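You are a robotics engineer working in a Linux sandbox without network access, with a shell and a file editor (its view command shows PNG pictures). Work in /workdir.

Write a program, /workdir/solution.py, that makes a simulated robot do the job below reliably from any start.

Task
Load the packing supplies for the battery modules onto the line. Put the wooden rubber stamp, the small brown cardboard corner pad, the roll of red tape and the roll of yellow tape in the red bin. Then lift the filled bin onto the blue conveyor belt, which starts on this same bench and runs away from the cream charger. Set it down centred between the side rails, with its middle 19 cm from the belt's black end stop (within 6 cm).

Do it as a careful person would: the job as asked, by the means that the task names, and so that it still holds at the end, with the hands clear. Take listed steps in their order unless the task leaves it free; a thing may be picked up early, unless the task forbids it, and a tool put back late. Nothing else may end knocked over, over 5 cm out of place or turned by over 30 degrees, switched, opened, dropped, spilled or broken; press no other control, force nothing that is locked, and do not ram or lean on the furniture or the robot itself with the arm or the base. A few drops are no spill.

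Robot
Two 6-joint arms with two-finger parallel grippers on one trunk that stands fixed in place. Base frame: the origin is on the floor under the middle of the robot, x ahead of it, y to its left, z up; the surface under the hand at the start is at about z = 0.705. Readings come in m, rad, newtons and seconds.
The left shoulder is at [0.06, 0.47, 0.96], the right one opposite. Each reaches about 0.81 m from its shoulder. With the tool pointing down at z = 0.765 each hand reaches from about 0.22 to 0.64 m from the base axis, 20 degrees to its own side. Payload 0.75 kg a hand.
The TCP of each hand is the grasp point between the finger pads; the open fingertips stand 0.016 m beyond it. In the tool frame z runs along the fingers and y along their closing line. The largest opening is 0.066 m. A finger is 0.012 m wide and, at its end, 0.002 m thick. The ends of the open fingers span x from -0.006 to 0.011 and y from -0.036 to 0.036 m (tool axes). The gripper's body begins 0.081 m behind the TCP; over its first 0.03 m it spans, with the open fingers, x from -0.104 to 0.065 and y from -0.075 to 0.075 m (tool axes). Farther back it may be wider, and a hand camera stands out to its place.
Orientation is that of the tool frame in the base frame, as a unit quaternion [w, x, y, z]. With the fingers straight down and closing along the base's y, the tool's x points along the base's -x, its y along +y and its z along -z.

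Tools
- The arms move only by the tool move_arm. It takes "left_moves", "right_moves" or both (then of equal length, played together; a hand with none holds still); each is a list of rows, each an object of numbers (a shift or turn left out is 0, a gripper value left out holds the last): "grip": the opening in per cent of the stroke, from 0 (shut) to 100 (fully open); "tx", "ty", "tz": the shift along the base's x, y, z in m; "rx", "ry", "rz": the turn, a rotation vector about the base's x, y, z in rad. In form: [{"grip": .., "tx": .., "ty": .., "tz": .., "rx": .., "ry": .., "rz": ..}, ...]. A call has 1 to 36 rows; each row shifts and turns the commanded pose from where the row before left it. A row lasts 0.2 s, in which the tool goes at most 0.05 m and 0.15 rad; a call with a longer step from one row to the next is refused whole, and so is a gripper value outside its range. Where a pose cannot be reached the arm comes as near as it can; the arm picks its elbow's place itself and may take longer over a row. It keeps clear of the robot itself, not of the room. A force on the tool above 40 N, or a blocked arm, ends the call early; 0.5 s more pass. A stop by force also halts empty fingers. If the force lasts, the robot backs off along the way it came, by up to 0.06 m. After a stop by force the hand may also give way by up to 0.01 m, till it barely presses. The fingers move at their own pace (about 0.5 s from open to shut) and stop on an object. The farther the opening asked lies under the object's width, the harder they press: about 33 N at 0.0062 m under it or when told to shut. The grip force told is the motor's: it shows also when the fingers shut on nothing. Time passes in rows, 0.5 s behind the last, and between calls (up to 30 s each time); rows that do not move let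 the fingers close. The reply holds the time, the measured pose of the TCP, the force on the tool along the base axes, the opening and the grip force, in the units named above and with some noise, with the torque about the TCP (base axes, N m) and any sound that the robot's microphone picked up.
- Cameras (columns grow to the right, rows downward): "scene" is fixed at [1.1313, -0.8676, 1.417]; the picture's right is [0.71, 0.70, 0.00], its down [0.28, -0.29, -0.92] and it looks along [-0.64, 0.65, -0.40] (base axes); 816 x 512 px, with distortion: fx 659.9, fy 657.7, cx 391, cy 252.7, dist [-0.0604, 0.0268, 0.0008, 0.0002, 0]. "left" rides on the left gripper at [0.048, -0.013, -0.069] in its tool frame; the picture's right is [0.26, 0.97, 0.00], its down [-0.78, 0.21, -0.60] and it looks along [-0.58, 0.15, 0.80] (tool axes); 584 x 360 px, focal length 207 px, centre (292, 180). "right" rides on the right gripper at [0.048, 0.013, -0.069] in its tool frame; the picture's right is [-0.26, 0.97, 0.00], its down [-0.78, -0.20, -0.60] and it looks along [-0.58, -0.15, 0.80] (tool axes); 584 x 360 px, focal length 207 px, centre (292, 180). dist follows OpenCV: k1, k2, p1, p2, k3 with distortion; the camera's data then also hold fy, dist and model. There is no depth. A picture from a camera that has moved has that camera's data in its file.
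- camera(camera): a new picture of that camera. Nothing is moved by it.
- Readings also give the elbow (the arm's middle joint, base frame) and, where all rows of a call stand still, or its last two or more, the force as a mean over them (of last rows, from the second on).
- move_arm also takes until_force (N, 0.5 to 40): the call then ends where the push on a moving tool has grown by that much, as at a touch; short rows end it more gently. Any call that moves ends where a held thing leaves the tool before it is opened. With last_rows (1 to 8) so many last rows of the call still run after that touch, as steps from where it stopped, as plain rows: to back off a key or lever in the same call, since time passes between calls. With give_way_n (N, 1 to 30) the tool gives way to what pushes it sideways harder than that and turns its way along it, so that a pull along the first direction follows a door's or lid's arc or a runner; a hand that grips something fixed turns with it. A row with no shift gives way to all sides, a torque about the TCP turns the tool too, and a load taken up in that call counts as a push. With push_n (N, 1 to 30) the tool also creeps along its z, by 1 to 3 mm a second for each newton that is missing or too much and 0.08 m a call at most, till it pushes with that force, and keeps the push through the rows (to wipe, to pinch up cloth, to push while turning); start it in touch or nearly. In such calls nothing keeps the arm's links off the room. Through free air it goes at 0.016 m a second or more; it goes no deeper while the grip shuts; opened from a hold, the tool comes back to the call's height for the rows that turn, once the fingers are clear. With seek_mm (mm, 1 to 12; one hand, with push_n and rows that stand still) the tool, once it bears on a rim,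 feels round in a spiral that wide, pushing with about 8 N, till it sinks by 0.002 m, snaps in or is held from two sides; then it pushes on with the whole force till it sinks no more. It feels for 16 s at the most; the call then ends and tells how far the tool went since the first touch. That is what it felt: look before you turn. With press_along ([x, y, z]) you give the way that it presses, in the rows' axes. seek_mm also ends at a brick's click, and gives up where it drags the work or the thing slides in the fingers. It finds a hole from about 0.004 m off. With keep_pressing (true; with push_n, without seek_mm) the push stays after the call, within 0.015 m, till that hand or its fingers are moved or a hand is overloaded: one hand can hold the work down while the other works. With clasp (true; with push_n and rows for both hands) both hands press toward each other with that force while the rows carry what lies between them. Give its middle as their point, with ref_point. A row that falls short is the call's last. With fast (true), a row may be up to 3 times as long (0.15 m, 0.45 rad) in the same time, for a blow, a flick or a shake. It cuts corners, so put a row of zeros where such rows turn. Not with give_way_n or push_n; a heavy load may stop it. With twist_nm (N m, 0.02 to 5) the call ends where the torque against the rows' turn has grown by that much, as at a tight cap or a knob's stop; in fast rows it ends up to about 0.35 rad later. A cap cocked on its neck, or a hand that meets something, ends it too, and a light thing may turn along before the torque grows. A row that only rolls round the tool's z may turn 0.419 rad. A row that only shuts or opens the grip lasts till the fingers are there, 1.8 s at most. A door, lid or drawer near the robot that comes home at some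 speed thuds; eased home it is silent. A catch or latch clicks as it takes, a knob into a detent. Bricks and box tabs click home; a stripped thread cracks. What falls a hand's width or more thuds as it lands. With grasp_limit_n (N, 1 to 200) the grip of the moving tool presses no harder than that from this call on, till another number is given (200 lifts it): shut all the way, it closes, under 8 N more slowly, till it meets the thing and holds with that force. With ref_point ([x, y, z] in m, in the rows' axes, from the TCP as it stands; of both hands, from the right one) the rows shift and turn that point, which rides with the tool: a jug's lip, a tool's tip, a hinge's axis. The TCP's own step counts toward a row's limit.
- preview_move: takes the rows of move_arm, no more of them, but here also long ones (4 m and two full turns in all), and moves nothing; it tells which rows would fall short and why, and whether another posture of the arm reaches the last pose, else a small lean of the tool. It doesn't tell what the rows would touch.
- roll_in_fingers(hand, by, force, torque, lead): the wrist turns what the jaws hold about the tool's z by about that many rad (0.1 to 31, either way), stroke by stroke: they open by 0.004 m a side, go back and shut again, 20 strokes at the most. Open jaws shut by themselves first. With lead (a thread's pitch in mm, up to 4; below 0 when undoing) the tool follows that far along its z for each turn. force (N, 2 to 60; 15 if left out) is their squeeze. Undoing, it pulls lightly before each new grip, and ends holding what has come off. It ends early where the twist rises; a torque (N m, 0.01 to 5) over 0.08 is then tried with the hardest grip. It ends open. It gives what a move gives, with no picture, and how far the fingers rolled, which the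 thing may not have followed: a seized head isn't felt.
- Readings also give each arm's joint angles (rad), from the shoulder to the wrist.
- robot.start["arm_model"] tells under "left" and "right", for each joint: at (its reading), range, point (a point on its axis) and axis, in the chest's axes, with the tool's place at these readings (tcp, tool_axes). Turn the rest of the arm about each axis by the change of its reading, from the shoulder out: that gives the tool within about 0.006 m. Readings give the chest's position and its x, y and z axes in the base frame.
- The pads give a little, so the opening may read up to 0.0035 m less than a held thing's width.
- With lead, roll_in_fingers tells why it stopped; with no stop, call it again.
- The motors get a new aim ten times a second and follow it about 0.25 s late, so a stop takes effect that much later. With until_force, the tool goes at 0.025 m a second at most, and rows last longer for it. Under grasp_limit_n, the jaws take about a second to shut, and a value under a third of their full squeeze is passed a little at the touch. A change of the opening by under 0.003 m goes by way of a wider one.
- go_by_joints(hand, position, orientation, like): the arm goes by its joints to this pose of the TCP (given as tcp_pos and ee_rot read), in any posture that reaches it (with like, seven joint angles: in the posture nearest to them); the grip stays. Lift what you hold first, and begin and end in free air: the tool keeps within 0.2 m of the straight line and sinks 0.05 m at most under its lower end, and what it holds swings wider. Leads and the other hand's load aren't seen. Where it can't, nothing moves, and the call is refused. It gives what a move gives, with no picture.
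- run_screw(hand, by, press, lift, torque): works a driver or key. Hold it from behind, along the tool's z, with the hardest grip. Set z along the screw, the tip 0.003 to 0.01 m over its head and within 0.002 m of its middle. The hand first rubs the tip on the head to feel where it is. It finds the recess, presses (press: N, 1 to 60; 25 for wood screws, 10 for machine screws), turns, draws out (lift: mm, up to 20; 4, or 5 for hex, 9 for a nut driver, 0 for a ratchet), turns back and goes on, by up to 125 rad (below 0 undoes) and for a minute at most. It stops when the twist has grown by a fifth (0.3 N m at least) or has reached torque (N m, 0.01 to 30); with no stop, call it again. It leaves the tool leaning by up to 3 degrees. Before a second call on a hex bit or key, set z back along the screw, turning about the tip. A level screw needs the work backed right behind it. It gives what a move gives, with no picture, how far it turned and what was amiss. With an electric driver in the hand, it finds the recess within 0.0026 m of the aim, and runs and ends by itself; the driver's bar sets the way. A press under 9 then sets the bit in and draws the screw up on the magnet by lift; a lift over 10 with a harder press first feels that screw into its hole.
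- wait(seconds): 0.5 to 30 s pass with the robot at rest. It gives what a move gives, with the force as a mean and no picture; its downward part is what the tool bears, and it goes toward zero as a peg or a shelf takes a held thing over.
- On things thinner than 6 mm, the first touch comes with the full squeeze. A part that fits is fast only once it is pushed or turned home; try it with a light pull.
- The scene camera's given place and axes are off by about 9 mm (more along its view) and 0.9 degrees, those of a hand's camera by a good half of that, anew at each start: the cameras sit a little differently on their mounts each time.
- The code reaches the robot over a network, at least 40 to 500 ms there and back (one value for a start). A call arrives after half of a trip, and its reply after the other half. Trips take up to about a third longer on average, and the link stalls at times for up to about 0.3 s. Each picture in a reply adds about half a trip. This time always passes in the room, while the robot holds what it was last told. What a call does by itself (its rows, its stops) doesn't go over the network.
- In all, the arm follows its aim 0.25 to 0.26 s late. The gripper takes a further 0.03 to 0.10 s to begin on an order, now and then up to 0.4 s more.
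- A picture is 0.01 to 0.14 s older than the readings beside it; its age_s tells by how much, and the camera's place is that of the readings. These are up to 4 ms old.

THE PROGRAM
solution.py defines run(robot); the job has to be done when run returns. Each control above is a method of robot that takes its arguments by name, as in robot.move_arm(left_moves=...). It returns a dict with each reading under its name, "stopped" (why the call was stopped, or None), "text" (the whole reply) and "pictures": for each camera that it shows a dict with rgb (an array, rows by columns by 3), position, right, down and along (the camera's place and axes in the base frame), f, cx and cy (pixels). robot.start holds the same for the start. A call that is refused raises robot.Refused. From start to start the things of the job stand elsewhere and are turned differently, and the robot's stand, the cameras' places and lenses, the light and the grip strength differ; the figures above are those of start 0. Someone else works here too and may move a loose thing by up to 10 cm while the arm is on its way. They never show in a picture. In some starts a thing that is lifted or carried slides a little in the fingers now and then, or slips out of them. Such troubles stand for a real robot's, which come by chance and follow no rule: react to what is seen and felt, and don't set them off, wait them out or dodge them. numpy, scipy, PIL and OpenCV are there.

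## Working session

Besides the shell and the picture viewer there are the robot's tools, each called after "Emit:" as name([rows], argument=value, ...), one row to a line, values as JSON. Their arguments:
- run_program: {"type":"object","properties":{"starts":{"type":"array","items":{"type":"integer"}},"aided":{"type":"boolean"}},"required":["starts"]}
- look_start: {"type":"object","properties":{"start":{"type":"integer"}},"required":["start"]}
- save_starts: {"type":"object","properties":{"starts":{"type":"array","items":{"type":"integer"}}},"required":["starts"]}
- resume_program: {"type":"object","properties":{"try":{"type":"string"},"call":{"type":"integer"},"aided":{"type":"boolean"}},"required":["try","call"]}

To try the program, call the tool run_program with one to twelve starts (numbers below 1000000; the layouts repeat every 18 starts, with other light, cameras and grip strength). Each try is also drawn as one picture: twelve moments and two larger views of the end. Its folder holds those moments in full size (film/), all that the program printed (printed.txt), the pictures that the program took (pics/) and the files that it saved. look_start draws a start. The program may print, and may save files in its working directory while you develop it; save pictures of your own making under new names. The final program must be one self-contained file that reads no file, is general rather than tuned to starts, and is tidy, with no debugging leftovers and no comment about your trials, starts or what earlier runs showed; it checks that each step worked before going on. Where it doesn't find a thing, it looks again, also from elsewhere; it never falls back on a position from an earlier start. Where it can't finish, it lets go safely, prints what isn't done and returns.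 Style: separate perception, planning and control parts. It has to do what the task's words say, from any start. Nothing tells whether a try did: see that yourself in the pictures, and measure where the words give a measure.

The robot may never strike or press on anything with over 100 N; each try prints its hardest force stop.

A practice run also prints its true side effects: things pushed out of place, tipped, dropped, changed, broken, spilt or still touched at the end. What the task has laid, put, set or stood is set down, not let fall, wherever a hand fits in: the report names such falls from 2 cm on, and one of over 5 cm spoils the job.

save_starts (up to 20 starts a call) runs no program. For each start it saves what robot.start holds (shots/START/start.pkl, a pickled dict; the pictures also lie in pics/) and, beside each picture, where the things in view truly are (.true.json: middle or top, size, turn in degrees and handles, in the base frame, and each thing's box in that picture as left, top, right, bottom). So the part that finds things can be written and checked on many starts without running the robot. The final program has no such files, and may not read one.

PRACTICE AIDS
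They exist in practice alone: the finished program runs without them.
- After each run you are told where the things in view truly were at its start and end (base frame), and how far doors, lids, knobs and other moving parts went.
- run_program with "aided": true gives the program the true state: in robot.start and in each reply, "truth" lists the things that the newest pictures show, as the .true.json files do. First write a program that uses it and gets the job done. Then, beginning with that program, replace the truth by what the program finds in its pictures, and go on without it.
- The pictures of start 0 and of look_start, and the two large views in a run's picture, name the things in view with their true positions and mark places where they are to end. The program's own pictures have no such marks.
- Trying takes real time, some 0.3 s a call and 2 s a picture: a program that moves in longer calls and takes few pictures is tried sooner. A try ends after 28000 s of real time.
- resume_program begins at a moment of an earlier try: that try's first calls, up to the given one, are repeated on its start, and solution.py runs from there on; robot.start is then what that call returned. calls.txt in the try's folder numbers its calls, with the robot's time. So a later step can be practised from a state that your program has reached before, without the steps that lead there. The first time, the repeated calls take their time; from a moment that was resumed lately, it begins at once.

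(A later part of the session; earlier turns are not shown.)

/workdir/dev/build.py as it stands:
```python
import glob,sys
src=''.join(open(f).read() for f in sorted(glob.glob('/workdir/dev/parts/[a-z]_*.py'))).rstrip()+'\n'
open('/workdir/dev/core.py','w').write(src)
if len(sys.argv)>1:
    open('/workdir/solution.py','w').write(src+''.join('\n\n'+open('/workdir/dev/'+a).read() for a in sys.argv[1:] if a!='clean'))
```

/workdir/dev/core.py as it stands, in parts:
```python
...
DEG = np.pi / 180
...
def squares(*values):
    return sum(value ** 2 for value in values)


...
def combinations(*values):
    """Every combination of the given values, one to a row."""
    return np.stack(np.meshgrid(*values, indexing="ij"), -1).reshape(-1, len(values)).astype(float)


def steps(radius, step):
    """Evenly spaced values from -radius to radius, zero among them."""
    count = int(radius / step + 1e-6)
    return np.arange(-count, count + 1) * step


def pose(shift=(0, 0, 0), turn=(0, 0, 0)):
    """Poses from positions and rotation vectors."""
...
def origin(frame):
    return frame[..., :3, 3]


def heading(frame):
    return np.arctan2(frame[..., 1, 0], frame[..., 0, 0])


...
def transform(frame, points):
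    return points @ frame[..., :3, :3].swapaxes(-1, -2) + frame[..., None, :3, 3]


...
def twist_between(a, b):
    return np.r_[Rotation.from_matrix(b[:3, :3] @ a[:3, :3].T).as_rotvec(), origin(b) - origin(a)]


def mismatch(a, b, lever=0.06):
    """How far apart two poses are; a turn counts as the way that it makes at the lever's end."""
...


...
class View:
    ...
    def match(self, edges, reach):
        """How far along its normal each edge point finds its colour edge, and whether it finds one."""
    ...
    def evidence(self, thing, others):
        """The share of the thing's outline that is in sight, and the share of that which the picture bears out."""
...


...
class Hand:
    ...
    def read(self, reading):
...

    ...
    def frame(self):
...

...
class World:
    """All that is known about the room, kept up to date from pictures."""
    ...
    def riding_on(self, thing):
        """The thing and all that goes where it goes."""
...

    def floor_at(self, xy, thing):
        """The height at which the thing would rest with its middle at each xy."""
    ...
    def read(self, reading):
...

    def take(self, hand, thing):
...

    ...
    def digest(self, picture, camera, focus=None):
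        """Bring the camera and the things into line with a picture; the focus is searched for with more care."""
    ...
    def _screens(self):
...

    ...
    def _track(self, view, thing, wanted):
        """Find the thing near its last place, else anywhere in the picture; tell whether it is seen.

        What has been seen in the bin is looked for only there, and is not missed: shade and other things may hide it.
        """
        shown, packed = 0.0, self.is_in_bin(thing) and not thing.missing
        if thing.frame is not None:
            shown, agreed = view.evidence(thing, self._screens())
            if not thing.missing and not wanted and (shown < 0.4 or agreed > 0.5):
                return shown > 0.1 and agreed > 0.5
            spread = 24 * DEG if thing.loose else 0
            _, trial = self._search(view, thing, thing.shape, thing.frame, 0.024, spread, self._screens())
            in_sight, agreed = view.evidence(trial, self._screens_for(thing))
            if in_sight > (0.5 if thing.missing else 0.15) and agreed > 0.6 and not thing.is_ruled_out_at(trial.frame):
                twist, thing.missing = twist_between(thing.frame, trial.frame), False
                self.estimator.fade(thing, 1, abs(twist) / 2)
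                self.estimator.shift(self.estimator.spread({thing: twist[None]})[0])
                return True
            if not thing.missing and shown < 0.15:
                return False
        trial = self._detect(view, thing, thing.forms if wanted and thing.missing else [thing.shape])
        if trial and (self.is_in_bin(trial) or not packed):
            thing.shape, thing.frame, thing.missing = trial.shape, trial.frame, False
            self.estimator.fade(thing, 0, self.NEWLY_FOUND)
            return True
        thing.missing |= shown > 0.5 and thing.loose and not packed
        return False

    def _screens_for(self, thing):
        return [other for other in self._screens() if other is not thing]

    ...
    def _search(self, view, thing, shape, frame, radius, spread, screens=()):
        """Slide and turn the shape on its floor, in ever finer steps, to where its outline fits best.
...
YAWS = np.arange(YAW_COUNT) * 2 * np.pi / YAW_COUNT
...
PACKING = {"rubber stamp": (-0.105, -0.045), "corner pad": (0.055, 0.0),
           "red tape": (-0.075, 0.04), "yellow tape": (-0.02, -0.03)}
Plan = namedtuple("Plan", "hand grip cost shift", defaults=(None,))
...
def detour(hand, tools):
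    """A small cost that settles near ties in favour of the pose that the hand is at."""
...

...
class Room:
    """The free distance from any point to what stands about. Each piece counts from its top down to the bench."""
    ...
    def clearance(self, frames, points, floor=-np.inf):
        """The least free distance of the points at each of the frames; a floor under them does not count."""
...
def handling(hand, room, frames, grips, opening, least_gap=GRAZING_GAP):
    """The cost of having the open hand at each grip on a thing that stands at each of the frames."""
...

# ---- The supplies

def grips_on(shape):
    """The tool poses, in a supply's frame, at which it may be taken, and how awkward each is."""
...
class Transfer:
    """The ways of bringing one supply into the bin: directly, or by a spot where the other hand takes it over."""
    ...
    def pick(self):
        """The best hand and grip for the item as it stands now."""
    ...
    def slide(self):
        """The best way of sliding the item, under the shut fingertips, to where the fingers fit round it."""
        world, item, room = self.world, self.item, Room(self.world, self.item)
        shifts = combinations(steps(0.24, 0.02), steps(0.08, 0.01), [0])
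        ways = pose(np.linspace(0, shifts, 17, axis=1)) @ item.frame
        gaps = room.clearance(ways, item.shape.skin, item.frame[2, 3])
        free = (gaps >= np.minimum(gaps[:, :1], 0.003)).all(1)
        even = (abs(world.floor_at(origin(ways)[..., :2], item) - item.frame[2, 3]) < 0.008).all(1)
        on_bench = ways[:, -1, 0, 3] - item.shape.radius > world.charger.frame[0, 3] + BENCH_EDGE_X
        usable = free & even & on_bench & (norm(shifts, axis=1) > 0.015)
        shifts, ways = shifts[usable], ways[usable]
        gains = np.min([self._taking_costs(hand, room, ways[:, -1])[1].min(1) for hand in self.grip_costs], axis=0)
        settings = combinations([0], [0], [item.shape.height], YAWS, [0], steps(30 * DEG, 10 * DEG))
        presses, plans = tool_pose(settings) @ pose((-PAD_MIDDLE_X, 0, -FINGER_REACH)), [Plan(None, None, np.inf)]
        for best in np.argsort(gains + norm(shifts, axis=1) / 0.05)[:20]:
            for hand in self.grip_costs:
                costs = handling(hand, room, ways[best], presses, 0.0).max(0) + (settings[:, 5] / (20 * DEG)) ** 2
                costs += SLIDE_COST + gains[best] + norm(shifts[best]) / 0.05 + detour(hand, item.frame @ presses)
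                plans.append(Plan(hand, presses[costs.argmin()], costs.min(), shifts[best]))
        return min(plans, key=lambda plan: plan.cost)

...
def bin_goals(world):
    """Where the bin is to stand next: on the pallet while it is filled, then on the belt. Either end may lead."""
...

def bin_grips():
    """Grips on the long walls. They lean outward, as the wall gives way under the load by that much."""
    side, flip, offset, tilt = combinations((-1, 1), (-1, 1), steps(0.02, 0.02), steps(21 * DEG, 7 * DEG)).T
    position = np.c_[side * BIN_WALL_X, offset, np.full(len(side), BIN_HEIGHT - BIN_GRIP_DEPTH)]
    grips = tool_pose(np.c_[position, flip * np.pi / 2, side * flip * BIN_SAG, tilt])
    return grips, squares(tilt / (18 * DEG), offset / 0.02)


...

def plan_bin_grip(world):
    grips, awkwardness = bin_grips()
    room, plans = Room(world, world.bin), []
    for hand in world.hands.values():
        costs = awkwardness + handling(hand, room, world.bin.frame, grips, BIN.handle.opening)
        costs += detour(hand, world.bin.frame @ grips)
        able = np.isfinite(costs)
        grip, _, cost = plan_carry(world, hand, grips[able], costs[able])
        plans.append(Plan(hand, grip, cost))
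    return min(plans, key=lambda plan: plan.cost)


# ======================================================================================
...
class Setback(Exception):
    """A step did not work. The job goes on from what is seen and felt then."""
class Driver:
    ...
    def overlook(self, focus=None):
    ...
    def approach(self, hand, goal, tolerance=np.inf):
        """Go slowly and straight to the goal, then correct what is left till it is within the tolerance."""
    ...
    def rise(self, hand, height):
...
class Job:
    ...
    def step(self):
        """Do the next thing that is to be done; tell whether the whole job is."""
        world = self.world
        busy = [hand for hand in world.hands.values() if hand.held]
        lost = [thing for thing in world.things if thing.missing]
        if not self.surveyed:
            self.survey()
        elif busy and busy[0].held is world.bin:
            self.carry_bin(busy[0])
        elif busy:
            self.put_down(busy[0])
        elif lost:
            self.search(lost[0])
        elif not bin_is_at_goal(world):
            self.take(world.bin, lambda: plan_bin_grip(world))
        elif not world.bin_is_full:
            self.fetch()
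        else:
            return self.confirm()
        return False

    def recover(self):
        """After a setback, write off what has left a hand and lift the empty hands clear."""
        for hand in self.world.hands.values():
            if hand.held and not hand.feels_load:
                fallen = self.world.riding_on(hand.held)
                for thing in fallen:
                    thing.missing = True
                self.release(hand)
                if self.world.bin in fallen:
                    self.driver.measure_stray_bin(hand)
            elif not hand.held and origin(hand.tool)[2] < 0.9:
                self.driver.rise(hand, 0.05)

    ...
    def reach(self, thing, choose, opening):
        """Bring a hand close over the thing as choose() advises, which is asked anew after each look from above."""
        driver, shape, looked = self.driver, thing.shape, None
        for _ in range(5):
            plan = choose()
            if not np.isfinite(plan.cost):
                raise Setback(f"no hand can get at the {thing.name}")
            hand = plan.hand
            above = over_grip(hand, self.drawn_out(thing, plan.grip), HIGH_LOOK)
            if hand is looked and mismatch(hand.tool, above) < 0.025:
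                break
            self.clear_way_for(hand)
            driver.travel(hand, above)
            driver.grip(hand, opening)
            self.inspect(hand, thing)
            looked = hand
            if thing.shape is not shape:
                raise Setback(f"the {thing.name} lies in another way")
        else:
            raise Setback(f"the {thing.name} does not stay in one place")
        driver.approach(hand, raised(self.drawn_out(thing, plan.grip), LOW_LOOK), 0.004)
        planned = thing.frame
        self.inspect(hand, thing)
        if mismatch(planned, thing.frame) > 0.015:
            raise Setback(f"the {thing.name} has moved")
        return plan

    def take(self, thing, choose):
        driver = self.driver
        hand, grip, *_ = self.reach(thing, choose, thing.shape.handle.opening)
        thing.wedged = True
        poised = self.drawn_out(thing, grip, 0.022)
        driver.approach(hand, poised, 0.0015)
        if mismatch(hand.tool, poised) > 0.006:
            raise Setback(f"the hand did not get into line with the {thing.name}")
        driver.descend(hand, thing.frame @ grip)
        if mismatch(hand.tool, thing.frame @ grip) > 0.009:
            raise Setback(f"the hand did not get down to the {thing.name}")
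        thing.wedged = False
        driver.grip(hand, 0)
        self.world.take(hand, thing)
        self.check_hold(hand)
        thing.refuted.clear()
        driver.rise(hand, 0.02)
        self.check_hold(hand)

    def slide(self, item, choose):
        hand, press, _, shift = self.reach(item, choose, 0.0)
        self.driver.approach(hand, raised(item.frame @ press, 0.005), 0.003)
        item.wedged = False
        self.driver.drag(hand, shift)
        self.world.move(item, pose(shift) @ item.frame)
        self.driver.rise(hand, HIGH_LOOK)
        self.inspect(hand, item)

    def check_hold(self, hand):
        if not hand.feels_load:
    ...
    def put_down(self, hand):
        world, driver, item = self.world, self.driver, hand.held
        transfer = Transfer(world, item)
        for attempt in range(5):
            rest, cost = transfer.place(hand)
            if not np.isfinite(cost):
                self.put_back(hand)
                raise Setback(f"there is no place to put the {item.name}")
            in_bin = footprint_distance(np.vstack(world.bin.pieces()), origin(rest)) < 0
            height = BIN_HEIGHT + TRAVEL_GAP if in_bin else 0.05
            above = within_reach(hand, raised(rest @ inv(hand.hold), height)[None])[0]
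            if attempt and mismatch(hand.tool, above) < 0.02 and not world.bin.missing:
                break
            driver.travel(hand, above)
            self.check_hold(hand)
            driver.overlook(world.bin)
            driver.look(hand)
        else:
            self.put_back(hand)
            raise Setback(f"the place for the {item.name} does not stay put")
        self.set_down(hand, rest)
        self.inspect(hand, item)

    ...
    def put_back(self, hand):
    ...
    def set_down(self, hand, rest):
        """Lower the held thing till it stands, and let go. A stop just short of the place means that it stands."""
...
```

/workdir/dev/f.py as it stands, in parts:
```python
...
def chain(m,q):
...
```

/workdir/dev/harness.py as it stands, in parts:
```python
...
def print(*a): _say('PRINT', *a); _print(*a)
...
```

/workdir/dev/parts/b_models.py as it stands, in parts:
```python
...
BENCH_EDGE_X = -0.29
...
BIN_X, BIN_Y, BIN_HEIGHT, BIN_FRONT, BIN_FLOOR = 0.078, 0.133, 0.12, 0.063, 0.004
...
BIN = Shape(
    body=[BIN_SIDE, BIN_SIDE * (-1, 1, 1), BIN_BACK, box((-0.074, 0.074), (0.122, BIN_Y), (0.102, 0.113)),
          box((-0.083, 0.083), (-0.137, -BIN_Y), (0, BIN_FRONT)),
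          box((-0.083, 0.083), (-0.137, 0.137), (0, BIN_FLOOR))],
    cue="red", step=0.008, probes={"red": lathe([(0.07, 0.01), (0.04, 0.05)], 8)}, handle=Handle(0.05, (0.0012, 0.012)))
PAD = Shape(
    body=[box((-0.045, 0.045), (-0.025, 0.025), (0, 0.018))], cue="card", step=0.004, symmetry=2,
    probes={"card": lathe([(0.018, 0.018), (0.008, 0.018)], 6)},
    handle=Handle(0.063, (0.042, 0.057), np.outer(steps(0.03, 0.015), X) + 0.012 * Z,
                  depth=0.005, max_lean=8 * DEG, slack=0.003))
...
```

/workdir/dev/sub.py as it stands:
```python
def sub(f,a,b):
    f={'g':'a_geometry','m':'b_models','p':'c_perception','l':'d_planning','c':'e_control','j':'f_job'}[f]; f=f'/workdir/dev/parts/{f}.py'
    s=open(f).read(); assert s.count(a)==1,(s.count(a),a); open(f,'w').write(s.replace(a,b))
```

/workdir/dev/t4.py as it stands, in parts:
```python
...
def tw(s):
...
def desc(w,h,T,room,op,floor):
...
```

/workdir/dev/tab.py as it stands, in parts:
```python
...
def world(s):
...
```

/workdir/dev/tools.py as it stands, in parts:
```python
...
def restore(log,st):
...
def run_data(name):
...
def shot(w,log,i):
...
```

```bash
cd /workdir/dev; export OMP_NUM_THREADS=1; cp -r parts parts_v7; cat > e1.py <<'E'
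from sub import sub
sub('l','''# ---- The supplies

def grips_on''','''def free_slides(world, room, thing, shifts):
    """Those of the shifts by which the thing can slide over even, free ground, and its poses on each way."""
    ways = pose(np.linspace(0, shifts, 17, axis=1)) @ thing.frame
    gaps = room.clearance(ways, thing.shape.skin, thing.frame[2, 3])
    free = (gaps >= np.minimum(gaps[:, :1], 0.003)).all(1)
    even = (abs(world.floor_at(origin(ways)[..., :2], thing) - thing.frame[2, 3]) < 0.008).all(1)
    usable = free & even & (norm(shifts, axis=1) > 0.015)
    return shifts[usable], ways[usable]


# ---- The supplies

def grips_on''')
sub('l','''        ways = pose(np.linspace(0, shifts, 17, axis=1)) @ item.frame
        gaps = room.clearance(ways, item.shape.skin, item.frame[2, 3])
        free = (gaps >= np.minimum(gaps[:, :1], 0.003)).all(1)
        even = (abs(world.floor_at(origin(ways)[..., :2], item) - item.frame[2, 3]) < 0.008).all(1)
        on_bench = ways[:, -1, 0, 3] - item.shape.radius > world.charger.frame[0, 3] + BENCH_EDGE_X
        usable = free & even & on_bench & (norm(shifts, axis=1) > 0.015)
        shifts, ways = shifts[usable], ways[usable]
''','''        on_bench = item.frame[0, 3] + shifts[:, 0] - item.shape.radius > world.charger.frame[0, 3] + BENCH_EDGE_X
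        shifts, ways = free_slides(world, room, item, shifts[on_bench])
''')
sub('l','''def bin_grips():
    """Grips on the long walls. They lean outward, as the wall gives way under the load by that much."""
    side, flip, offset, tilt = combinations((-1, 1), (-1, 1), steps(0.02, 0.02), steps(21 * DEG, 7 * DEG)).T
''','''def bin_grips(most_offset=0.02, most_tilt=21 * DEG):
    """Grips on the long walls. They lean outward, as the wall gives way under the load by that much."""
    side, flip, offset, tilt = combinations((-1, 1), (-1, 1), steps(most_offset, 0.02), steps(most_tilt, 7 * DEG)).T
''')
sub('l','''def plan_bin_grip(world):
    grips, awkwardness = bin_grips()
''','''def plan_bin_pull(world):
    """The best way of drawing the bin over the pallet, by the end of a wall, till the wall's middle is in reach."""
    room, opening, hands = Room(world, *world.riding_on(world.bin)), BIN.handle.opening, world.hands.values()
    shifts, ways = free_slides(world, room, world.bin, combinations(steps(0.15, 0.03), steps(0.09, 0.03), [0]))
    middles, awkwardness = bin_grips()
    gains = np.min([handling(hand, room, ways[:, -1], middles, opening) + awkwardness for hand in hands], axis=(0, 2))
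    (grips, awkwardness), plans = bin_grips(0.1, 35 * DEG), [Plan(None, None, np.inf)]
    for hand in hands:
        taking = handling(hand, Room(world), world.bin.frame, grips, opening) + detour(hand, world.bin.frame @ grips)
        for shift, way, gain in zip(shifts, ways, gains + norm(shifts, axis=1) / 0.05):
            costs = gain + taking + awkwardness / 4 + handling(hand, room, way[::8], grips, opening).max(0)
            plans.append(Plan(hand, grips[costs.argmin()], costs.min(), shift))
    return min(plans, key=lambda plan: plan.cost)


def plan_bin_grip(world):
    """The best grip for carrying the bin; where there is none, a grip for drawing it nearer."""
    grips, awkwardness = bin_grips()
''')
sub('l','''        plans.append(Plan(hand, grip, cost))
    return min(plans, key=lambda plan: plan.cost)
''','''        plans.append(Plan(hand, grip, cost))
    best = min(plans, key=lambda plan: plan.cost)
    return best if np.isfinite(best.cost) else plan_bin_pull(world)
''')
E
python e1.py; python build.py; cat > t31.py <<'E'
from t4 import *
rng=np.random.default_rng(int(sys.argv[1]))
for s in map(int,sys.argv[3:]):
    w=tw(s); F0=w.bin.frame.copy(); room=Room(w,w.bin); out=[]; n=0
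    print('== layout',s,origin(F0),'%.0f'%(heading(F0)/DEG),'pallet',origin(w.pallet.frame)[:2])
    for k in range(200):
        a=rng.uniform(0,2*np.pi); d=rng.uniform(.06,.1); F=pose((d*np.cos(a),d*np.sin(a),0))@F0
        if (abs(origin(F)-origin(w.pallet.frame))[:2]>0.15).any(): continue
        if room.clearance(F,BIN.skin,F[2,3])<0.002: continue
        w.bin.frame=F; t0=time.time(); p=plan_bin_grip(w)
        if p.shift is not None or not np.isfinite(p.cost) or p.cost>12:
            msg='  (%.3f,%.3f) %s %.1f'%(*origin(F)[:2],p.hand and p.hand.side,p.cost)
            if p.grip is not None: msg+=' '+desc(w,p.hand,F@p.grip,Room(w),BIN.handle.opening,0)+' grip %s'%(origin(p.grip)*1e3).round()
            if p.shift is not None:
                w.bin.frame=pose(p.shift)@F; q=plan_bin_grip(w); msg+=' PULL %s then %.1f %s'%(p.shift[:2],q.cost,q.shift)
            print(msg,'%.0fs'%(time.time()-t0),flush=True)
        else: out.append('%.0f'%p.cost)
        n+=1
        if n>=int(sys.argv[2]): break
    print('  ok',' '.join(out),flush=True)
E
timeout 570 python t31.py 0 12 15 11 13 12 16
```

```text
== layout 15 [0.588 0.029 0.771] 92 pallet [0.666 0.04 ]
  (0.647,0.044) left 5.4 (0.60,0.12) yaw-178 lean  5 tilt 35 d0.549 bend 44 roll 27 spin-123 gap 18 grip [80. 40. 85.] PULL [-0.09  0.06] then 2.6 None 3s
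  (0.652,0.040) left 6.1 (0.61,0.12) yaw-178 lean  5 tilt 35 d0.555 bend 45 roll 26 spin-124 gap 19 grip [80. 40. 85.] PULL [-0.09  0.06] then 3.0 None 3s
  (0.687,0.027) left 16.2 (0.60,0.10) yaw-178 lean  5 tilt 35 d0.561 bend 47 roll 27 spin-123 gap  1 grip [80. 80. 85.] PULL [-0.12  0.09] then 2.7 None 3s
  (0.647,0.096) left 4.3 (0.62,0.17) yaw-178 lean  5 tilt 28 d0.553 bend 48 roll 15 spin-138 gap 13 grip [80. 20. 85.] PULL [-0.06  0.03] then 3.0 None 3s
  (0.656,-0.001) right 9.5 (0.60,-0.08) yaw 182 lean -5 tilt 35 d0.566 bend 47 roll 25 spin 127 gap 14 grip [-80.  60.  85.] PULL [-0.12  0.06] then 3.3 None 3s
  (0.669,0.076) left 5.5 (0.63,0.15) yaw-178 lean  5 tilt 35 d0.548 bend 42 roll 25 spin-128 gap 17 grip [80. 40. 85.] PULL [-0.09  0.06] then 2.8 None 3s
  ok 3 8 4 6 6 4
== layout 11 [0.577 0.053 0.771] -66 pallet [0.576 0.04 ]
  (0.647,0.098) left 3.6 (0.60,0.16) yaw-156 lean  5 tilt 35 d0.549 bend 55 roll 36 spin -99 gap 16 grip [-80. -20.  85.] PULL [-0.06  0.03] then 3.5 None 3s
  (0.651,0.028) right 9.7 (0.61,-0.08) yaw  24 lean  5 tilt-35 d0.564 bend 40 roll  5 spin -17 gap 17 grip [ 80. -80.  85.] PULL [-0.09  0.06] then 3.5 None 3s
  ok 3 3 4 3 3 4 3 3 3 4
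== layout 13 [0.519 0.152 0.771] -54 pallet [0.576 0.09 ]
  ok 5 4 3 4 4 3 4 3 4 4 3 3
== layout 12 [0.493 0.121 0.771] -73 pallet [0.531 0.04 ]
  ok 3 4 3 3 3 3 3 4 4 3 4 3
== layout 16 [0.473 0.11  0.771] -156 pallet [0.559 0.04 ]
  ok 6 3 7 3 7 7 6 5 3 5 3 3
```

```bash
cd /workdir/dev; export OMP_NUM_THREADS=1; cat > t32.py <<'E'
from tools import *
import glob,re,os
old=World._track
def spy(w,view,thing,wanted):
    if thing is w.bin and wanted and thing.frame is not None:
        o=[]
        for r in (0.024,0.11):
            sc,tr=w._search(view,thing,thing.shape,thing.frame,r,24*DEG,w._screens()); e=twist_between(thing.frame,tr.frame)
            o.append((sc,*view.evidence(tr,w._screens_for(thing)),*(e[3:5]*1e3),e[2]/DEG))
        o=np.array(o); ALL.append(o)
        if o[0,2]<0.85 or norm(o[0,3:5]-o[1,3:5])>12: print(TAG,' | '.join('sc %.2f shown %.2f agr %.2f (%.0f,%.0f;%.0f)'%tuple(x) for x in o),flush=True)
        raise StopIteration
    return old(w,view,thing,wanted)
World._track=spy; ALL=[]
for a in sys.argv[1:]:
  for d in sorted(glob.glob(f'/workdir/runs/{a}*')):
    log,snap=run_data(os.path.basename(d)); keys=sorted(snap)
    for l in open(d+'/trace.txt'):
        m=re.match(r'\s+\[(\d+)\] look (\w+) red bin:',l)
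        if not m: continue
        i=int(m.group(1)); 
        if any(h[5]=='red bin' for h in snap[i]['hands'].values()): continue
        p=max(k for k in keys if k<i)
        if any(h[5]=='red bin' for h in snap[p]['hands'].values()): continue
        w=restore(log,snap[p])
        for s,h in w.hands.items():
            held=snap[i]['hands'][s][5]; h.held=next((t for t in w.things if t.name==held),None); h.hold=snap[i]['hands'][s][4]
        w.read(next(log[j][2] for j in range(i,0,-1) if log[j][0]=='move_arm'))
        TAG='%s %d %s'%(d[-7:],i,m.group(2))
        try: w.digest(*shot(w,log,i),w.bin)
        except StopIteration: pass
A=np.array(ALL); print(len(A),np.percentile(A[:,0,2],[5,10,25,50,75]))
E
timeout 570 python t32.py 018 017_start3[78] 017_start4[02]
```

```text
start43 253 left sc 0.74 shown 0.40 agr 0.74 (10,6;0) | sc 0.74 shown 0.40 agr 0.74 (8,4;0)
start44 21 left sc 0.79 shown 0.36 agr 0.81 (8,-1;0) | sc 0.78 shown 0.36 agr 0.79 (6,-1;0)
start44 228 left sc 0.76 shown 0.38 agr 0.76 (6,8;0) | sc 0.75 shown 0.38 agr 0.74 (6,7;-1)
start46 21 left sc 0.56 shown 0.39 agr 0.56 (16,13;0) | sc 0.81 shown 0.44 agr 0.95 (60,28;0)
start46 22 scene sc 0.55 shown 0.98 agr 0.54 (3,10;-1) | sc 0.99 shown 0.98 agr 1.00 (60,28;-1)
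start46 25 left sc 0.71 shown 0.64 agr 0.80 (10,2;-0) | sc 0.69 shown 0.65 agr 0.81 (10,2;0)
start46 30 left sc 0.76 shown 0.42 agr 0.80 (4,1;-1) | sc 0.76 shown 0.43 agr 0.82 (1,0;-2)
start46 232 left sc 0.70 shown 0.42 agr 0.80 (6,10;1) | sc 0.68 shown 0.42 agr 0.80 (5,10;1)
start47 21 left sc 0.39 shown 0.31 agr 0.38 (2,23;7) | sc 0.85 shown 0.30 agr 0.85 (-22,52;3)
start47 22 scene sc 0.37 shown 0.99 agr 0.46 (4,31;24) | sc 0.94 shown 0.98 agr 0.99 (3,64;3)
start47 30 left sc 0.78 shown 0.35 agr 0.78 (2,2;-0) | sc 0.78 shown 0.35 agr 0.78 (2,2;-0)
start47 285 left sc 0.82 shown 0.35 agr 0.82 (5,0;0) | sc 0.82 shown 0.34 agr 0.81 (5,0;0)
start48 21 left sc 0.42 shown 0.38 agr 0.41 (-3,-30;-14) | sc 0.55 shown 0.41 agr 0.42 (36,-26;-15)
start48 22 scene sc 0.32 shown 0.96 agr 0.37 (-8,-18;-21) | sc 0.91 shown 1.00 agr 0.97 (20,-62;1)
start48 288 left sc 0.81 shown 0.38 agr 0.81 (8,8;1) | sc 0.89 shown 0.39 agr 0.80 (8,11;1)
start48 315 left sc 0.80 shown 0.36 agr 0.84 (10,4;1) | sc 0.80 shown 0.35 agr 0.82 (10,2;2)
start49 19 left sc 0.69 shown 0.41 agr 0.68 (0,1;1) | sc 0.68 shown 0.41 agr 0.68 (0,2;1)
start49 22 left sc 0.83 shown 0.33 agr 0.84 (-1,2;0) | sc 0.85 shown 0.33 agr 0.84 (-2,2;0)
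start49 230 left sc 0.72 shown 0.41 agr 0.75 (6,5;-1) | sc 0.61 shown 0.41 agr 0.69 (5,10;0)
start52 19 left sc 0.72 shown 0.39 agr 0.73 (3,-1;1) | sc 0.71 shown 0.39 agr 0.73 (4,-1;1)
start69 23 left sc 0.72 shown 0.45 agr 0.72 (15,18;-1) | sc 0.91 shown 0.37 agr 1.00 (69,18;-2)
start69 26 left sc 0.66 shown 0.63 agr 0.67 (27,-1;-0) | sc 0.96 shown 0.36 agr 1.00 (74,0;0)
start69 29 left sc 0.82 shown 0.43 agr 0.82 (29,-2;-1) | sc 0.89 shown 0.34 agr 1.00 (69,-2;-1)
start37 22 left sc 0.38 shown 0.44 agr 0.62 (16,-24;0) | sc 0.72 shown 0.49 agr 0.92 (55,-13;1)
start37 23 scene sc 0.56 shown 0.99 agr 0.59 (8,-26;-1) | sc 0.99 shown 1.00 agr 1.00 (46,-18;1)
start37 239 left sc 0.79 shown 0.38 agr 0.79 (6,9;1) | sc 0.79 shown 0.38 agr 0.79 (6,8;1)
start38 21 left sc 0.67 shown 0.42 agr 0.88 (19,-21;2) | sc 0.82 shown 0.46 agr 0.97 (50,-16;3)
start38 24 left sc 0.69 shown 0.45 agr 0.79 (10,4;-0) | sc 0.85 shown 0.48 agr 1.00 (38,10;-1)
start40 23 left sc 0.82 shown 0.34 agr 0.84 (0,5;1) | sc 0.82 shown 0.34 agr 0.84 (0,6;1)
start40 64 scene sc 0.41 shown 0.96 agr 0.42 (27,-4;4) | sc 0.97 shown 1.00 agr 1.00 (102,-2;0)
start42 19 left sc 0.82 shown 0.39 agr 0.82 (-0,0;-0) | sc 0.82 shown 0.38 agr 0.82 (-2,0;-1)
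start42 21 left sc 0.90 shown 0.41 agr 0.91 (23,-15;1) | sc 0.96 shown 0.44 agr 0.98 (50,-8;1)
start42 24 left sc 0.63 shown 0.41 agr 0.64 (23,7;-2) | sc 0.81 shown 0.43 agr 0.84 (37,11;-1)
start42 27 left sc 0.80 shown 0.39 agr 0.80 (-3,0;-0) | sc 0.76 shown 0.39 agr 0.80 (-2,1;-0)
start42 194 left sc 0.81 shown 0.37 agr 0.81 (-2,-3;-2) | sc 0.83 shown 0.37 agr 0.81 (-3,-4;-2)
240 [0.717 0.808 0.987 1.    1.   ]
```

```bash
cd /workdir/dev; export OMP_NUM_THREADS=1; cat > e2.py <<'E'
from sub import sub
sub('p','''            spread = 24 * DEG if thing.loose else 0
            _, trial = self._search(view, thing, thing.shape, thing.frame, 0.024, spread, self._screens())
            in_sight, agreed = view.evidence(trial, self._screens_for(thing))
''','''            trial, in_sight, agreed = self._search_near(view, thing)
''')
sub('p','''    def _screens_for(self, thing):''','''    def _search_near(self, view, thing):
        """The thing at its best place near its last one, and the evidence for that.

        The bin is sought farther off as well, since its long walls still fit after it has been moved along them.
        """
        spread, finds = 24 * DEG if thing.loose else 0, []
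        for radius in (0.024, 0.11) if thing is self.bin else (0.024,):
            _, trial = self._search(view, thing, thing.shape, thing.frame, radius, spread, self._screens())
            in_sight, agreed = view.evidence(trial, self._screens_for(thing))
            finds.append((agreed * (in_sight > 0.15) - radius / 2, trial, in_sight, agreed))
        return max(finds, key=lambda find: find[0])[1:]

    def _screens_for(self, thing):''')
sub('j','''            self.take(world.bin, lambda: plan_bin_grip(world))
''','''            self.take_bin()
''')
sub('j','''                raise Setback(f"no hand can get at the {thing.name}")
''','''                thing.missing = True
                raise Setback(f"no hand can get at the {thing.name}, as it seems to lie")
''')
sub('j','''        hand, grip, *_ = self.reach(thing, choose, thing.shape.handle.opening)
''','''        hand, grip, *_ = plan = self.reach(thing, choose, thing.shape.handle.opening)
''')
sub('j','''        driver.rise(hand, 0.02)
        self.check_hold(hand)

''','''        driver.rise(hand, 0.02)
        self.check_hold(hand)
        return plan

    def take_bin(self):
        """Take the bin up for carrying; if it stands too far off for that, only bring it nearer."""
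        hand, _, _, shift = self.take(self.world.bin, lambda: plan_bin_grip(self.world))
        if shift is not None:
            self.driver.approach(hand, pose(shift) @ hand.tool)
            self.set_down(hand, pose(shift) @ hand.taken_from)
            self.driver.overlook(self.world.bin)

''')
sub('j','''        if not np.isfinite(cost):
            self.put_back(hand)
            raise Setback("there is no way for the bin as it is held")''','''        if not np.isfinite(cost) or abs(origin(inv(hand.hold))[1]) > 0.05:
            self.put_back(hand)
            raise Setback("the bin cannot be carried as it is held")''')
E
python e2.py; python build.py; cat > t33.py <<'E'
from t4 import *
rng=np.random.default_rng(int(sys.argv[1]))
for s in map(int,sys.argv[3:]):
    w=tw(s); p=plan_bin_grip(w); w.bin.frame=min(bin_goals(w),key=lambda g:mismatch(g,w.bin.frame)); print('== layout',s,flush=True)
    for it in w.supplies:
        F0=it.frame.copy(); room=Room(w,it); tr=Transfer(w,it); out=[]; n=0
        for k in range(300):
            a=rng.uniform(0,2*np.pi); d=rng.uniform(.04,.1); F=pose((d*np.cos(a),d*np.sin(a),0))@F0
            pts=transform(F,it.shape.skin)[:,:2]
            if (abs(w.floor_at(pts,it)-F0[2,3])>0.003).any() or room.clearance(F,it.shape.skin,F[2,3])<0.002: continue
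            if F0[2,3]<0.72 and pts[:,0].min()<w.charger.frame[0,3]+BENCH_EDGE_X: continue
            it.frame=F; p=tr.pick(); c=p.cost
            if not np.isfinite(c) and it.shape is PAD: c=tr.slide().cost
            if not np.isfinite(c): out.append('(%.3f,%.3f|d%.2f gap%.0f)'%(*origin(F)[:2],norm((origin(F)-w.hands['right'].chain.shoulder)[:2]),1e3*room.clearance(F,it.shape.skin,F[2,3])))
            n+=1
            if n>=int(sys.argv[2]): break
        print('  ',it.name,origin(F0)[:2],'%d/%d fail'%(len(out),n),' '.join(out),flush=True)
        it.frame=w.bin.frame@pose((0,0,BIN_FLOOR)); it.frame[:2,3]+=PACKING[it.name]
E
timeout 3000 python t33.py 0 15 15 11 16 8 13 0 1 2 3 4 5 6 7 9 10 12 14 17 > t33.txt 2>&1; cat t33.txt | cut -c1-260
```

```text
== layout 15
   rubber stamp [ 0.512 -0.131] 0/15 fail 
   corner pad [ 0.676 -0.223] 7/15 fail (0.716,-0.203|d0.71 gap2) (0.763,-0.226|d0.74 gap15) (0.774,-0.236|d0.75 gap15) (0.737,-0.224|d0.72 gap15) (0.725,-0.241|d0.70 gap7) (0.759,-0.217|d0.74 gap14) (0.713,-0.205|d0.70 gap2)
   red tape [ 0.401 -0.296] 0/15 fail 
   yellow tape [ 0.606 -0.13 ] 1/15 fail (0.685,-0.094|d0.73 gap15)
== layout 11
   rubber stamp [ 0.416 -0.132] 0/15 fail 
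   corner pad [ 0.564 -0.204] 0/15 fail 
   red tape [ 0.309 -0.185] 0/15 fail 
   yellow tape [ 0.516 -0.13 ] 0/15 fail 
== layout 16
   rubber stamp [ 0.41  -0.136] 0/15 fail 
   corner pad [ 0.428 -0.218] 0/15 fail 
   red tape [ 0.437 -0.315] 0/15 fail 
   yellow tape [ 0.499 -0.13 ] 0/15 fail 
== layout 8
   rubber stamp [ 0.358 -0.081] 0/15 fail 
   corner pad [ 0.601 -0.162] 2/15 fail (0.661,-0.149|d0.68 gap4) (0.696,-0.191|d0.69 gap14)
   red tape [ 0.311 -0.249] 0/15 fail 
   yellow tape [ 0.466 -0.08 ] 0/15 fail 
== layout 13
   rubber stamp [ 0.404 -0.083] 0/15 fail 
   corner pad [ 0.559 -0.171] 0/15 fail 
   red tape [ 0.402 -0.22 ] 0/15 fail 
   yellow tape [ 0.516 -0.08 ] 0/15 fail 
== layout 0
   rubber stamp [ 0.332 -0.115] 0/15 fail 
   corner pad [ 0.461 -0.211] 0/15 fail 
   red tape [ 0.305 -0.353] 0/15 fail 
   yellow tape [ 0.422 -0.13 ] 0/15 fail 
== layout 1
   rubber stamp [ 0.406 -0.112] 0/15 fail 
   corner pad [ 0.619 -0.226] 1/15 fail (0.695,-0.225|d0.68 gap10)
   red tape [ 0.347 -0.226] 0/15 fail 
   yellow tape [ 0.513 -0.13 ] 0/15 fail 
== layout 2
   rubber stamp [ 0.351 -0.116] 0/15 fail 
   corner pad [ 0.409 -0.319] 0/15 fail 
   red tape [ 0.302 -0.244] 0/15 fail 
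   yellow tape [ 0.461 -0.13 ] 0/15 fail 
== layout 3
   rubber stamp [ 0.376 -0.123] 0/15 fail 
   corner pad [ 0.502 -0.233] 0/15 fail 
   red tape [ 0.325 -0.333] 0/15 fail 
   yellow tape [ 0.459 -0.13 ] 0/15 fail 
== layout 4
   rubber stamp [0.362 0.006] 0/15 fail 
   corner pad [ 0.449 -0.217] 0/15 fail 
   red tape [ 0.302 -0.314] 0/15 fail 
   yellow tape [ 0.453 -0.13 ] 0/15 fail 
== layout 5
   rubber stamp [ 0.398 -0.093] 0/15 fail 
   corner pad [ 0.655 -0.277] 0/15 fail 
   red tape [ 0.287 -0.253] 0/15 fail 
   yellow tape [ 0.496 -0.13 ] 0/15 fail 
== layout 6
   rubber stamp [ 0.382 -0.102] 0/15 fail 
   corner pad [ 0.57  -0.236] 0/15 fail 
   red tape [ 0.303 -0.236] 0/15 fail 
   yellow tape [ 0.466 -0.13 ] 0/15 fail 
== layout 7
   rubber stamp [ 0.33  -0.128] 0/15 fail 
   corner pad [ 0.423 -0.218] 0/15 fail 
   red tape [ 0.308 -0.343] 0/15 fail 
   yellow tape [ 0.431 -0.13 ] 0/15 fail 
== layout 9
   rubber stamp [ 0.34  -0.115] 0/15 fail 
   corner pad [ 0.45 -0.23] 0/15 fail 
   red tape [ 0.34 -0.22] 0/15 fail 
   yellow tape [ 0.43 -0.13] 0/15 fail 
== layout 10
   rubber stamp [ 0.371 -0.123] 0/15 fail 
   corner pad [ 0.542 -0.228] 0/15 fail 
   red tape [ 0.347 -0.263] 0/15 fail 
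   yellow tape [ 0.461 -0.13 ] 0/15 fail 
== layout 12
   rubber stamp [ 0.388 -0.113] 0/15 fail 
   corner pad [ 0.555 -0.229] 0/15 fail 
   red tape [ 0.286 -0.237] 0/15 fail 
   yellow tape [ 0.471 -0.13 ] 0/15 fail 
== layout 14
   rubber stamp [ 0.307 -0.13 ] 0/15 fail 
   corner pad [ 0.417 -0.233] 0/15 fail 
   red tape [ 0.268 -0.339] 0/15 fail 
   yellow tape [ 0.389 -0.13 ] 0/15 fail 
== layout 17
   rubber stamp [ 0.416 -0.127] 0/15 fail 
   corner pad [ 0.608 -0.229] 0/15 fail 
   red tape [ 0.325 -0.215] 0/15 fail 
   yellow tape [ 0.499 -0.13 ] 0/15 fail 
```

```bash
cd /workdir/dev; export OMP_NUM_THREADS=1; diff <(cat parts_v7/*.py) <(cat parts/*.py) | grep -c '^[<>]'; grep -n "def slide" -A20 parts/d_planning.py; grep -n "slide\|drag\|PRINT" ../runs/017_start41/trace.txt | cut -c1-200 | head
```

```text
78
225:    def slide(self):
226-        """The best way of sliding the item, under the shut fingertips, to where the fingers fit round it."""
227-        world, item, room = self.world, self.item, Room(self.world, self.item)
228-        shifts = combinations(steps(0.24, 0.02), steps(0.08, 0.01), [0])
229-        on_bench = item.frame[0, 3] + shifts[:, 0] - item.shape.radius > world.charger.frame[0, 3] + BENCH_EDGE_X
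230-        shifts, ways = free_slides(world, room, item, shifts[on_bench])
231-        gains = np.min([self._taking_costs(hand, room, ways[:, -1])[1].min(1) for hand in self.grip_costs], axis=0)
232-        settings = combinations([0], [0], [item.shape.height], YAWS, [0], steps(30 * DEG, 10 * DEG))
233-        presses, plans = tool_pose(settings) @ pose((-PAD_MIDDLE_X, 0, -FINGER_REACH)), [Plan(None, None, np.inf)]
234-        for best in np.argsort(gains + norm(shifts, axis=1) / 0.05)[:20]:
235-            for hand in self.grip_costs:
236-                costs = handling(hand, room, ways[best], presses, 0.0).max(0) + (settings[:, 5] / (20 * DEG)) ** 2
237-                costs += SLIDE_COST + gains[best] + norm(shifts[best]) / 0.05 + detour(hand, item.frame @ presses)
238-                plans.append(Plan(hand, presses[costs.argmin()], costs.min(), shifts[best]))
239-        return min(plans, key=lambda plan: plan.cost)
240-
241-    def place(self, hand):
242-        """The best pose for setting down the item as the hand holds it now, and its cost."""
243-        rests, grip = self._rests(), inv(hand.hold)
244-        costs = self._setting_costs(hand, Room(self.world, self.item), grip[None])[..., 0]
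245-        costs = costs + self.rest_costs + detour(hand, rests @ grip)
78:  slide corner pad right cost 11.0 [-0.02  0.    0.  ]
87:PRINT Setback: the corner pad has moved.
89:  slide corner pad None cost inf None
112:  slide corner pad right cost 5.8 [-0.02  0.    0.  ]
```

```bash
cd /workdir/dev; export OMP_NUM_THREADS=1; sed -n 76,104p ../runs/017_start41/trace.txt | cut -c1-170; cat > e3.py <<'E'
from sub import sub
sub('l','''        settings = combinations([0], [0], [item.shape.height], YAWS, [0], steps(30 * DEG, 10 * DEG))
''','''        settings = combinations(steps(0.03, 0.03), [0], [item.shape.height], YAWS, [0], steps(50 * DEG, 10 * DEG))
        awkwardness = squares(settings[:, 0] / 0.015, settings[:, 5] / (20 * DEG))
''')
sub('l','''                costs = handling(hand, room, ways[best], presses, 0.0).max(0) + (settings[:, 5] / (20 * DEG)) ** 2
''','''                costs = awkwardness + handling(hand, room, ways[best, ::2], presses, 0.0).max(0)
''')
E
python e3.py; python build.py; cat > t34.py <<'E'
from t4 import *
for s,xys in ((15,[(0.676,-0.223),(0.716,-0.203),(0.763,-0.226),(0.774,-0.236),(0.737,-0.224),(0.725,-0.241),(0.759,-0.217)]),(8,[(0.661,-0.149),(0.696,-0.191)]),(1,[(0.695,-0.225)]),(0,[(0.461,-0.211)])):
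    w=tw(s); w.bin.frame=min(bin_goals(w),key=lambda g:mismatch(g,w.bin.frame)); st,it=w.supplies[:2]
    st.frame=w.bin.frame@pose((0,0,BIN_FLOOR)); st.frame[:2,3]+=PACKING[st.name]; tr=Transfer(w,it)
    for xy in xys:
        it.frame[:2,3]=xy; t0=time.time(); p=tr.slide()
        print(s,xy,'%.1f'%p.cost,p.shift,p.hand and desc(w,p.hand,it.frame@p.grip,Room(w,it),0.0,0),p.hand and origin(p.grip),'%.0fs'%(time.time()-t0),flush=True)
E
python t34.py
```

```text
   [66] look left rubber stamp: bin cha sta
  pick corner pad right cost 6.4 gap 12 (-16,0,23)
  slide corner pad right cost 11.0 [-0.02  0.    0.  ]
  pick corner pad right cost 6.4 gap 12 (-16,0,23)
   [67] travel left (0.38,0.44,1.03,7.95e-16,0,0) err (-0.9,-0.2,4.7) (0.0,-0.5,-0.5) F (-12,0,-7)
   [68] travel right (0.648,-0.289,0.817,22.2,-0.0177,-20) err (1.4,1.5,-0.7) (-0.4,0.1,0.2) F (5,2,5)
   [69] grip right 0.063 -> 0.0630 0 N
   [70] look right corner pad: pad
  pick corner pad right cost 5.9 gap 12 (-16,0,23)
   [71] approach right (0.647,-0.289,0.762,22.3,-0.0231,-20) err (0.5,-2.3,0.8) (0.1,0.0,0.2) F (2,1,6)
   [72] look right corner pad: pad
PRINT Setback: the corner pad has moved.
  pick corner pad right cost 8.4 gap 15 (-20,0,23)
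  slide corner pad None cost inf None
  pick corner pad right cost 8.4 gap 15 (-20,0,23)
   [74] travel right (0.719,-0.317,0.777,21.8,7.76e-05,-40) err (-0.4,-0.7,-0.3) (-0.1,-0.2,0.1) F (-19,-3,6)
   [75] grip right 0.063 -> 0.0630 0 N
   [76] look right corner pad: pad
  pick corner pad right cost 8.0 gap 15 (-20,0,23)
   [77] approach right (0.717,-0.316,0.763,21.5,-0.00151,-40) err (0.4,-0.4,1.6) (-0.1,0.0,0.1) F (-17,-4,7)
   [78] look right corner pad: pad
   [83] approach right (0.717,-0.317,0.75,21.5,-0.00314,-40) err (0.6,-0.6,-0.5) (0.0,-0.2,0.1) F (-12,-2,5)
   [84] approach right (0.717,-0.317,0.728,21.5,-0.00314,-40) err (-1.2,0.9,-1.3) (0.1,-0.2,-0.3) F (-21,-4,8)
   [85] descend right (0.717,-0.317,0.728,21.5,-0.00314,-40) err (-1.6,0.6,-0.7) (0.1,0.5,0.2) F (-21,-2,7)
   [86] grip right 0.000 -> 0.0488 33 N
  place corner pad right cost 5.5 gap 13 (0.396,-0.023,0.770)
   [88] travel right (0.402,-0.0429,0.841,105,0.0725,-39.6) err (1.1,2.2,0.7) (0.0,-0.2,0.4) F (-14,-11,2)
   [89] look scene red bin: bin pal con cha red yel
   [90] look right : bin
15 (0.676, -0.223) 23.2 [-0.2  0.   0. ] (0.67,-0.22) yaw   3 lean  0 tilt-30 d0.567 bend 38 roll 18 spin -34 gap  8 [-0.004 -0.003  0.034] 1s
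15 (0.716, -0.203) 34.5 [-0.14 -0.01  0.  ] (0.68,-0.20) yaw  48 lean  0 tilt-40 d0.571 bend 33 roll 36 spin  55 gap 10 [-0.032 -0.007  0.032] 1s
15 (0.763, -0.226) inf None None None 1s
15 (0.774, -0.236) inf None None None 0s
15 (0.737, -0.224) inf None None None 1s
15 (0.725, -0.241) inf None None None 0s
15 (0.759, -0.217) inf None None None 1s
8 (0.661, -0.149) 21.4 [-0.24 -0.04  0.  ] (0.63,-0.14) yaw  15 lean  0 tilt-30 d0.561 bend 35 roll 15 spin -28 gap 10 [-0.034 -0.003  0.034] 1s
8 (0.696, -0.191) 26.0 [-0.1   0.02  0.  ] (0.68,-0.19) yaw 180 lean  0 tilt 40 d0.573 bend 33 roll 36 spin 125 gap  8 [-0.012 -0.003  0.028] 1s
1 (0.695, -0.225) 21.9 [-0.06  0.    0.  ] (0.69,-0.23) yaw   6 lean  0 tilt-40 d0.555 bend 24 roll 31 spin -44 gap 15 [-0.007  0.002  0.032] 1s
0 (0.461, -0.211) 11.3 [-0.16 -0.02  0.  ] (0.46,-0.21) yaw  39 lean  0 tilt  0 d0.481 bend 50 roll  0 spin   6 gap 14 [-0.003 -0.002  0.034] 2s
```

```bash
cd /workdir/dev; export OMP_NUM_THREADS=1; python - <<'E'
from sub import sub
sub('l','YAWS, [0], steps(50 * DEG, 10 * DEG))','YAWS, [0], steps(40 * DEG, 10 * DEG))')
E
awk 'length($0)>120' parts/*.py; python build.py harness.py; python - <<'E'
f='/workdir/solution.py'; s=open(f).read()
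def r(a,b):
    global s
    assert s.count(a)==1,a; s=s.replace(a,b)
r("return best if np.isfinite(best.cost) else plan_bin_pull(world)","return best if np.isfinite(best.cost) and PULLED else plan_bin_pull(world)")
r("costs = gain + taking + awkwardness / 4 +","costs = gain + taking + 20 * (abs(origin(grips)[:, 1]) < 0.07) + 10 * (grips[:, 2, 2] > -0.85) * -1 + 10 * (norm(shift) < 0.08) +")
r("            self.driver.overlook(self.world.bin)\n\n    def slide","            self.driver.overlook(self.world.bin); PULLED.append(1)\n\n    def slide")
r("awkwardness = squares(settings[:, 0] / 0.015, settings[:, 5] / (20 * DEG))","awkwardness = 10.0 * (settings[:, 0] * item.frame[0, 0] > -0.001) + 10 * (abs(settings[:, 5]) < 0.6)")
s+="\nPULLED = []\n"
open(f,'w').write(s)
E
```

```text
(no output)
```

Emit:
run_program(starts=[15,11,8], aided=true)

```text
start 15: the program ran to its end; ended at 719 s after 328 calls; force stops 0; side effects: none; picture: runs/019_start15/film.png
truly, at the start (base frame, m): rubber stamp middle [0.512, -0.131, 0.81], turned -135.0 degrees; reject bin top [0.588, 0.029, 0.775], turned 92.0 degrees; insulating tape middle [0.606, -0.13, 0.78], turned 90.0 degrees; insulating tape middle [0.401, -0.296, 0.714], turned -129.0 degrees; cardboard corner pad middle [0.676, -0.223, 0.714], turned -27.0 degrees; reject bin middle [0.588, 0.029, 0.831], turned 92.0 degrees; conveyor loading spot top [0.615, 0.47, 0.76], turned 90.0 degrees
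truly, at the end (base frame, m): rubber stamp middle [0.658, 0.405, 0.803], turned -90.0 degrees; insulating tape middle [0.63, 0.531, 0.81], turned -135.0 degrees; insulating tape middle [0.63, 0.529, 0.791], turned -54.0 degrees; reject bin middle [0.622, 0.463, 0.82], turned -179.0 degrees
truly, parts that move: charger switch turns from -45 (shut) to 45 (open) degrees: -45 at the start, -45 to -45 on the way, -45 at the end; kitchen scale tare button slides from 0 (shut) to 2 (open) mm: -0 at the start, -0 to -0 on the way, -0 at the end; sprung contact pin slides from 0 (shut) to 3 (open) mm: -0 at the start, -0 to -0 on the way, -0 at the end
Setback: the corner pad is not where it was.
calls 329 real 946 s cpu 176

start 11: the program ran to its end; ended at 679 s after 278 calls; force stops 0; side effects: none; picture: runs/019_start11/film.png
truly, at the start (base frame, m): rubber stamp middle [0.416, -0.132, 0.81], turned 23.0 degrees; reject bin top [0.577, 0.053, 0.775], turned -66.0 degrees; insulating tape middle [0.516, -0.13, 0.78], turned 90.0 degrees; insulating tape middle [0.309, -0.185, 0.714], turned 49.0 degrees; cardboard corner pad middle [0.564, -0.204, 0.714], turned 7.0 degrees; reject bin middle [0.577, 0.053, 0.831], turned -66.0 degrees; conveyor loading spot top [0.465, 0.47, 0.76], turned 90.0 degrees
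truly, at the end (base frame, m): rubber stamp middle [0.513, 0.385, 0.803], turned 74.0 degrees; reject bin top [0.475, 0.458, 0.764], turned 0.0 degrees; insulating tape middle [0.511, 0.457, 0.773], turned -167.0 degrees; insulating tape middle [0.444, 0.388, 0.773], turned -85.0 degrees; cardboard corner pad middle [0.486, 0.519, 0.773], turned -150.0 degrees; reject bin middle [0.475, 0.458, 0.82], turned 0.0 degrees; conveyor loading spot top [0.465, 0.47, 0.76], turned 90.0 degrees; charger switch middle [0.525, -0.34, 0.769], turned to -45.0 degrees (shut -45.0, open 45.0); rag middle [0.68, 0.39, 0.708], its own corners [[0.743, 0.326, 0.706], [0.744, 0.332, 0.708], [0.74, 0.332, 0.709], [0.737, 0.328, 0.711]], 27% lying open
truly, parts that move: charger switch turns from -45 (shut) to 45 (open) degrees: -45 at the start, -45 to -45 on the way, -45 at the end; sprung contact pin slides from 0 (shut) to 3 (open) mm: -0 at the start, -0 to -0 on the way, -0 at the end; kitchen scale tare button slides from 0 (shut) to 2 (open) mm: -0 at the start, -0 to -0 on the way, -0 at the end
Setback: the red bin is not where it was.
calls 279 real 893 s cpu 166

start 8: the program ran to its end; ended at 500 s after 216 calls; force stops 0; side effects: none; picture: runs/019_start8/film.png
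truly, at the start (base frame, m): rubber stamp middle [0.358, -0.081, 0.81], turned -140.0 degrees; reject bin top [0.467, 0.116, 0.775], turned -96.0 degrees; insulating tape middle [0.466, -0.08, 0.78], turned 90.0 degrees; insulating tape middle [0.311, -0.249, 0.714], turned 150.0 degrees; cardboard corner pad middle [0.601, -0.162, 0.714], turned -15.0 degrees; reject bin middle [0.467, 0.116, 0.831], turned -96.0 degrees; conveyor loading spot top [0.565, 0.52, 0.76], turned 90.0 degrees; small wooden pallet middle [0.526, 0.09, 0.738], turned 90.0 degrees
truly, at the end (base frame, m): rubber stamp middle [0.606, 0.427, 0.803], turned -120.0 degrees; reject bin top [0.569, 0.516, 0.764], turned 0.0 degrees; insulating tape middle [0.593, 0.491, 0.773], turned 66.0 degrees; insulating tape middle [0.536, 0.44, 0.773], turned 63.0 degrees; cardboard corner pad middle [0.558, 0.564, 0.773], turned -45.0 degrees; reject bin middle [0.569, 0.516, 0.82], turned 0.0 degrees
truly, parts that move: charger switch turns from -45 (shut) to 45 (open) degrees: -45 at the start, -45 to -45 on the way, -45 at the end; sprung contact pin slides from 0 (shut) to 3 (open) mm: -0 at the start, -0 to -0 on the way, -0 at the end; kitchen scale tare button slides from 0 (shut) to 2 (open) mm: -0 at the start, -0 to -0 on the way, -0 at the end
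calls 217 real 715 s cpu 162
```

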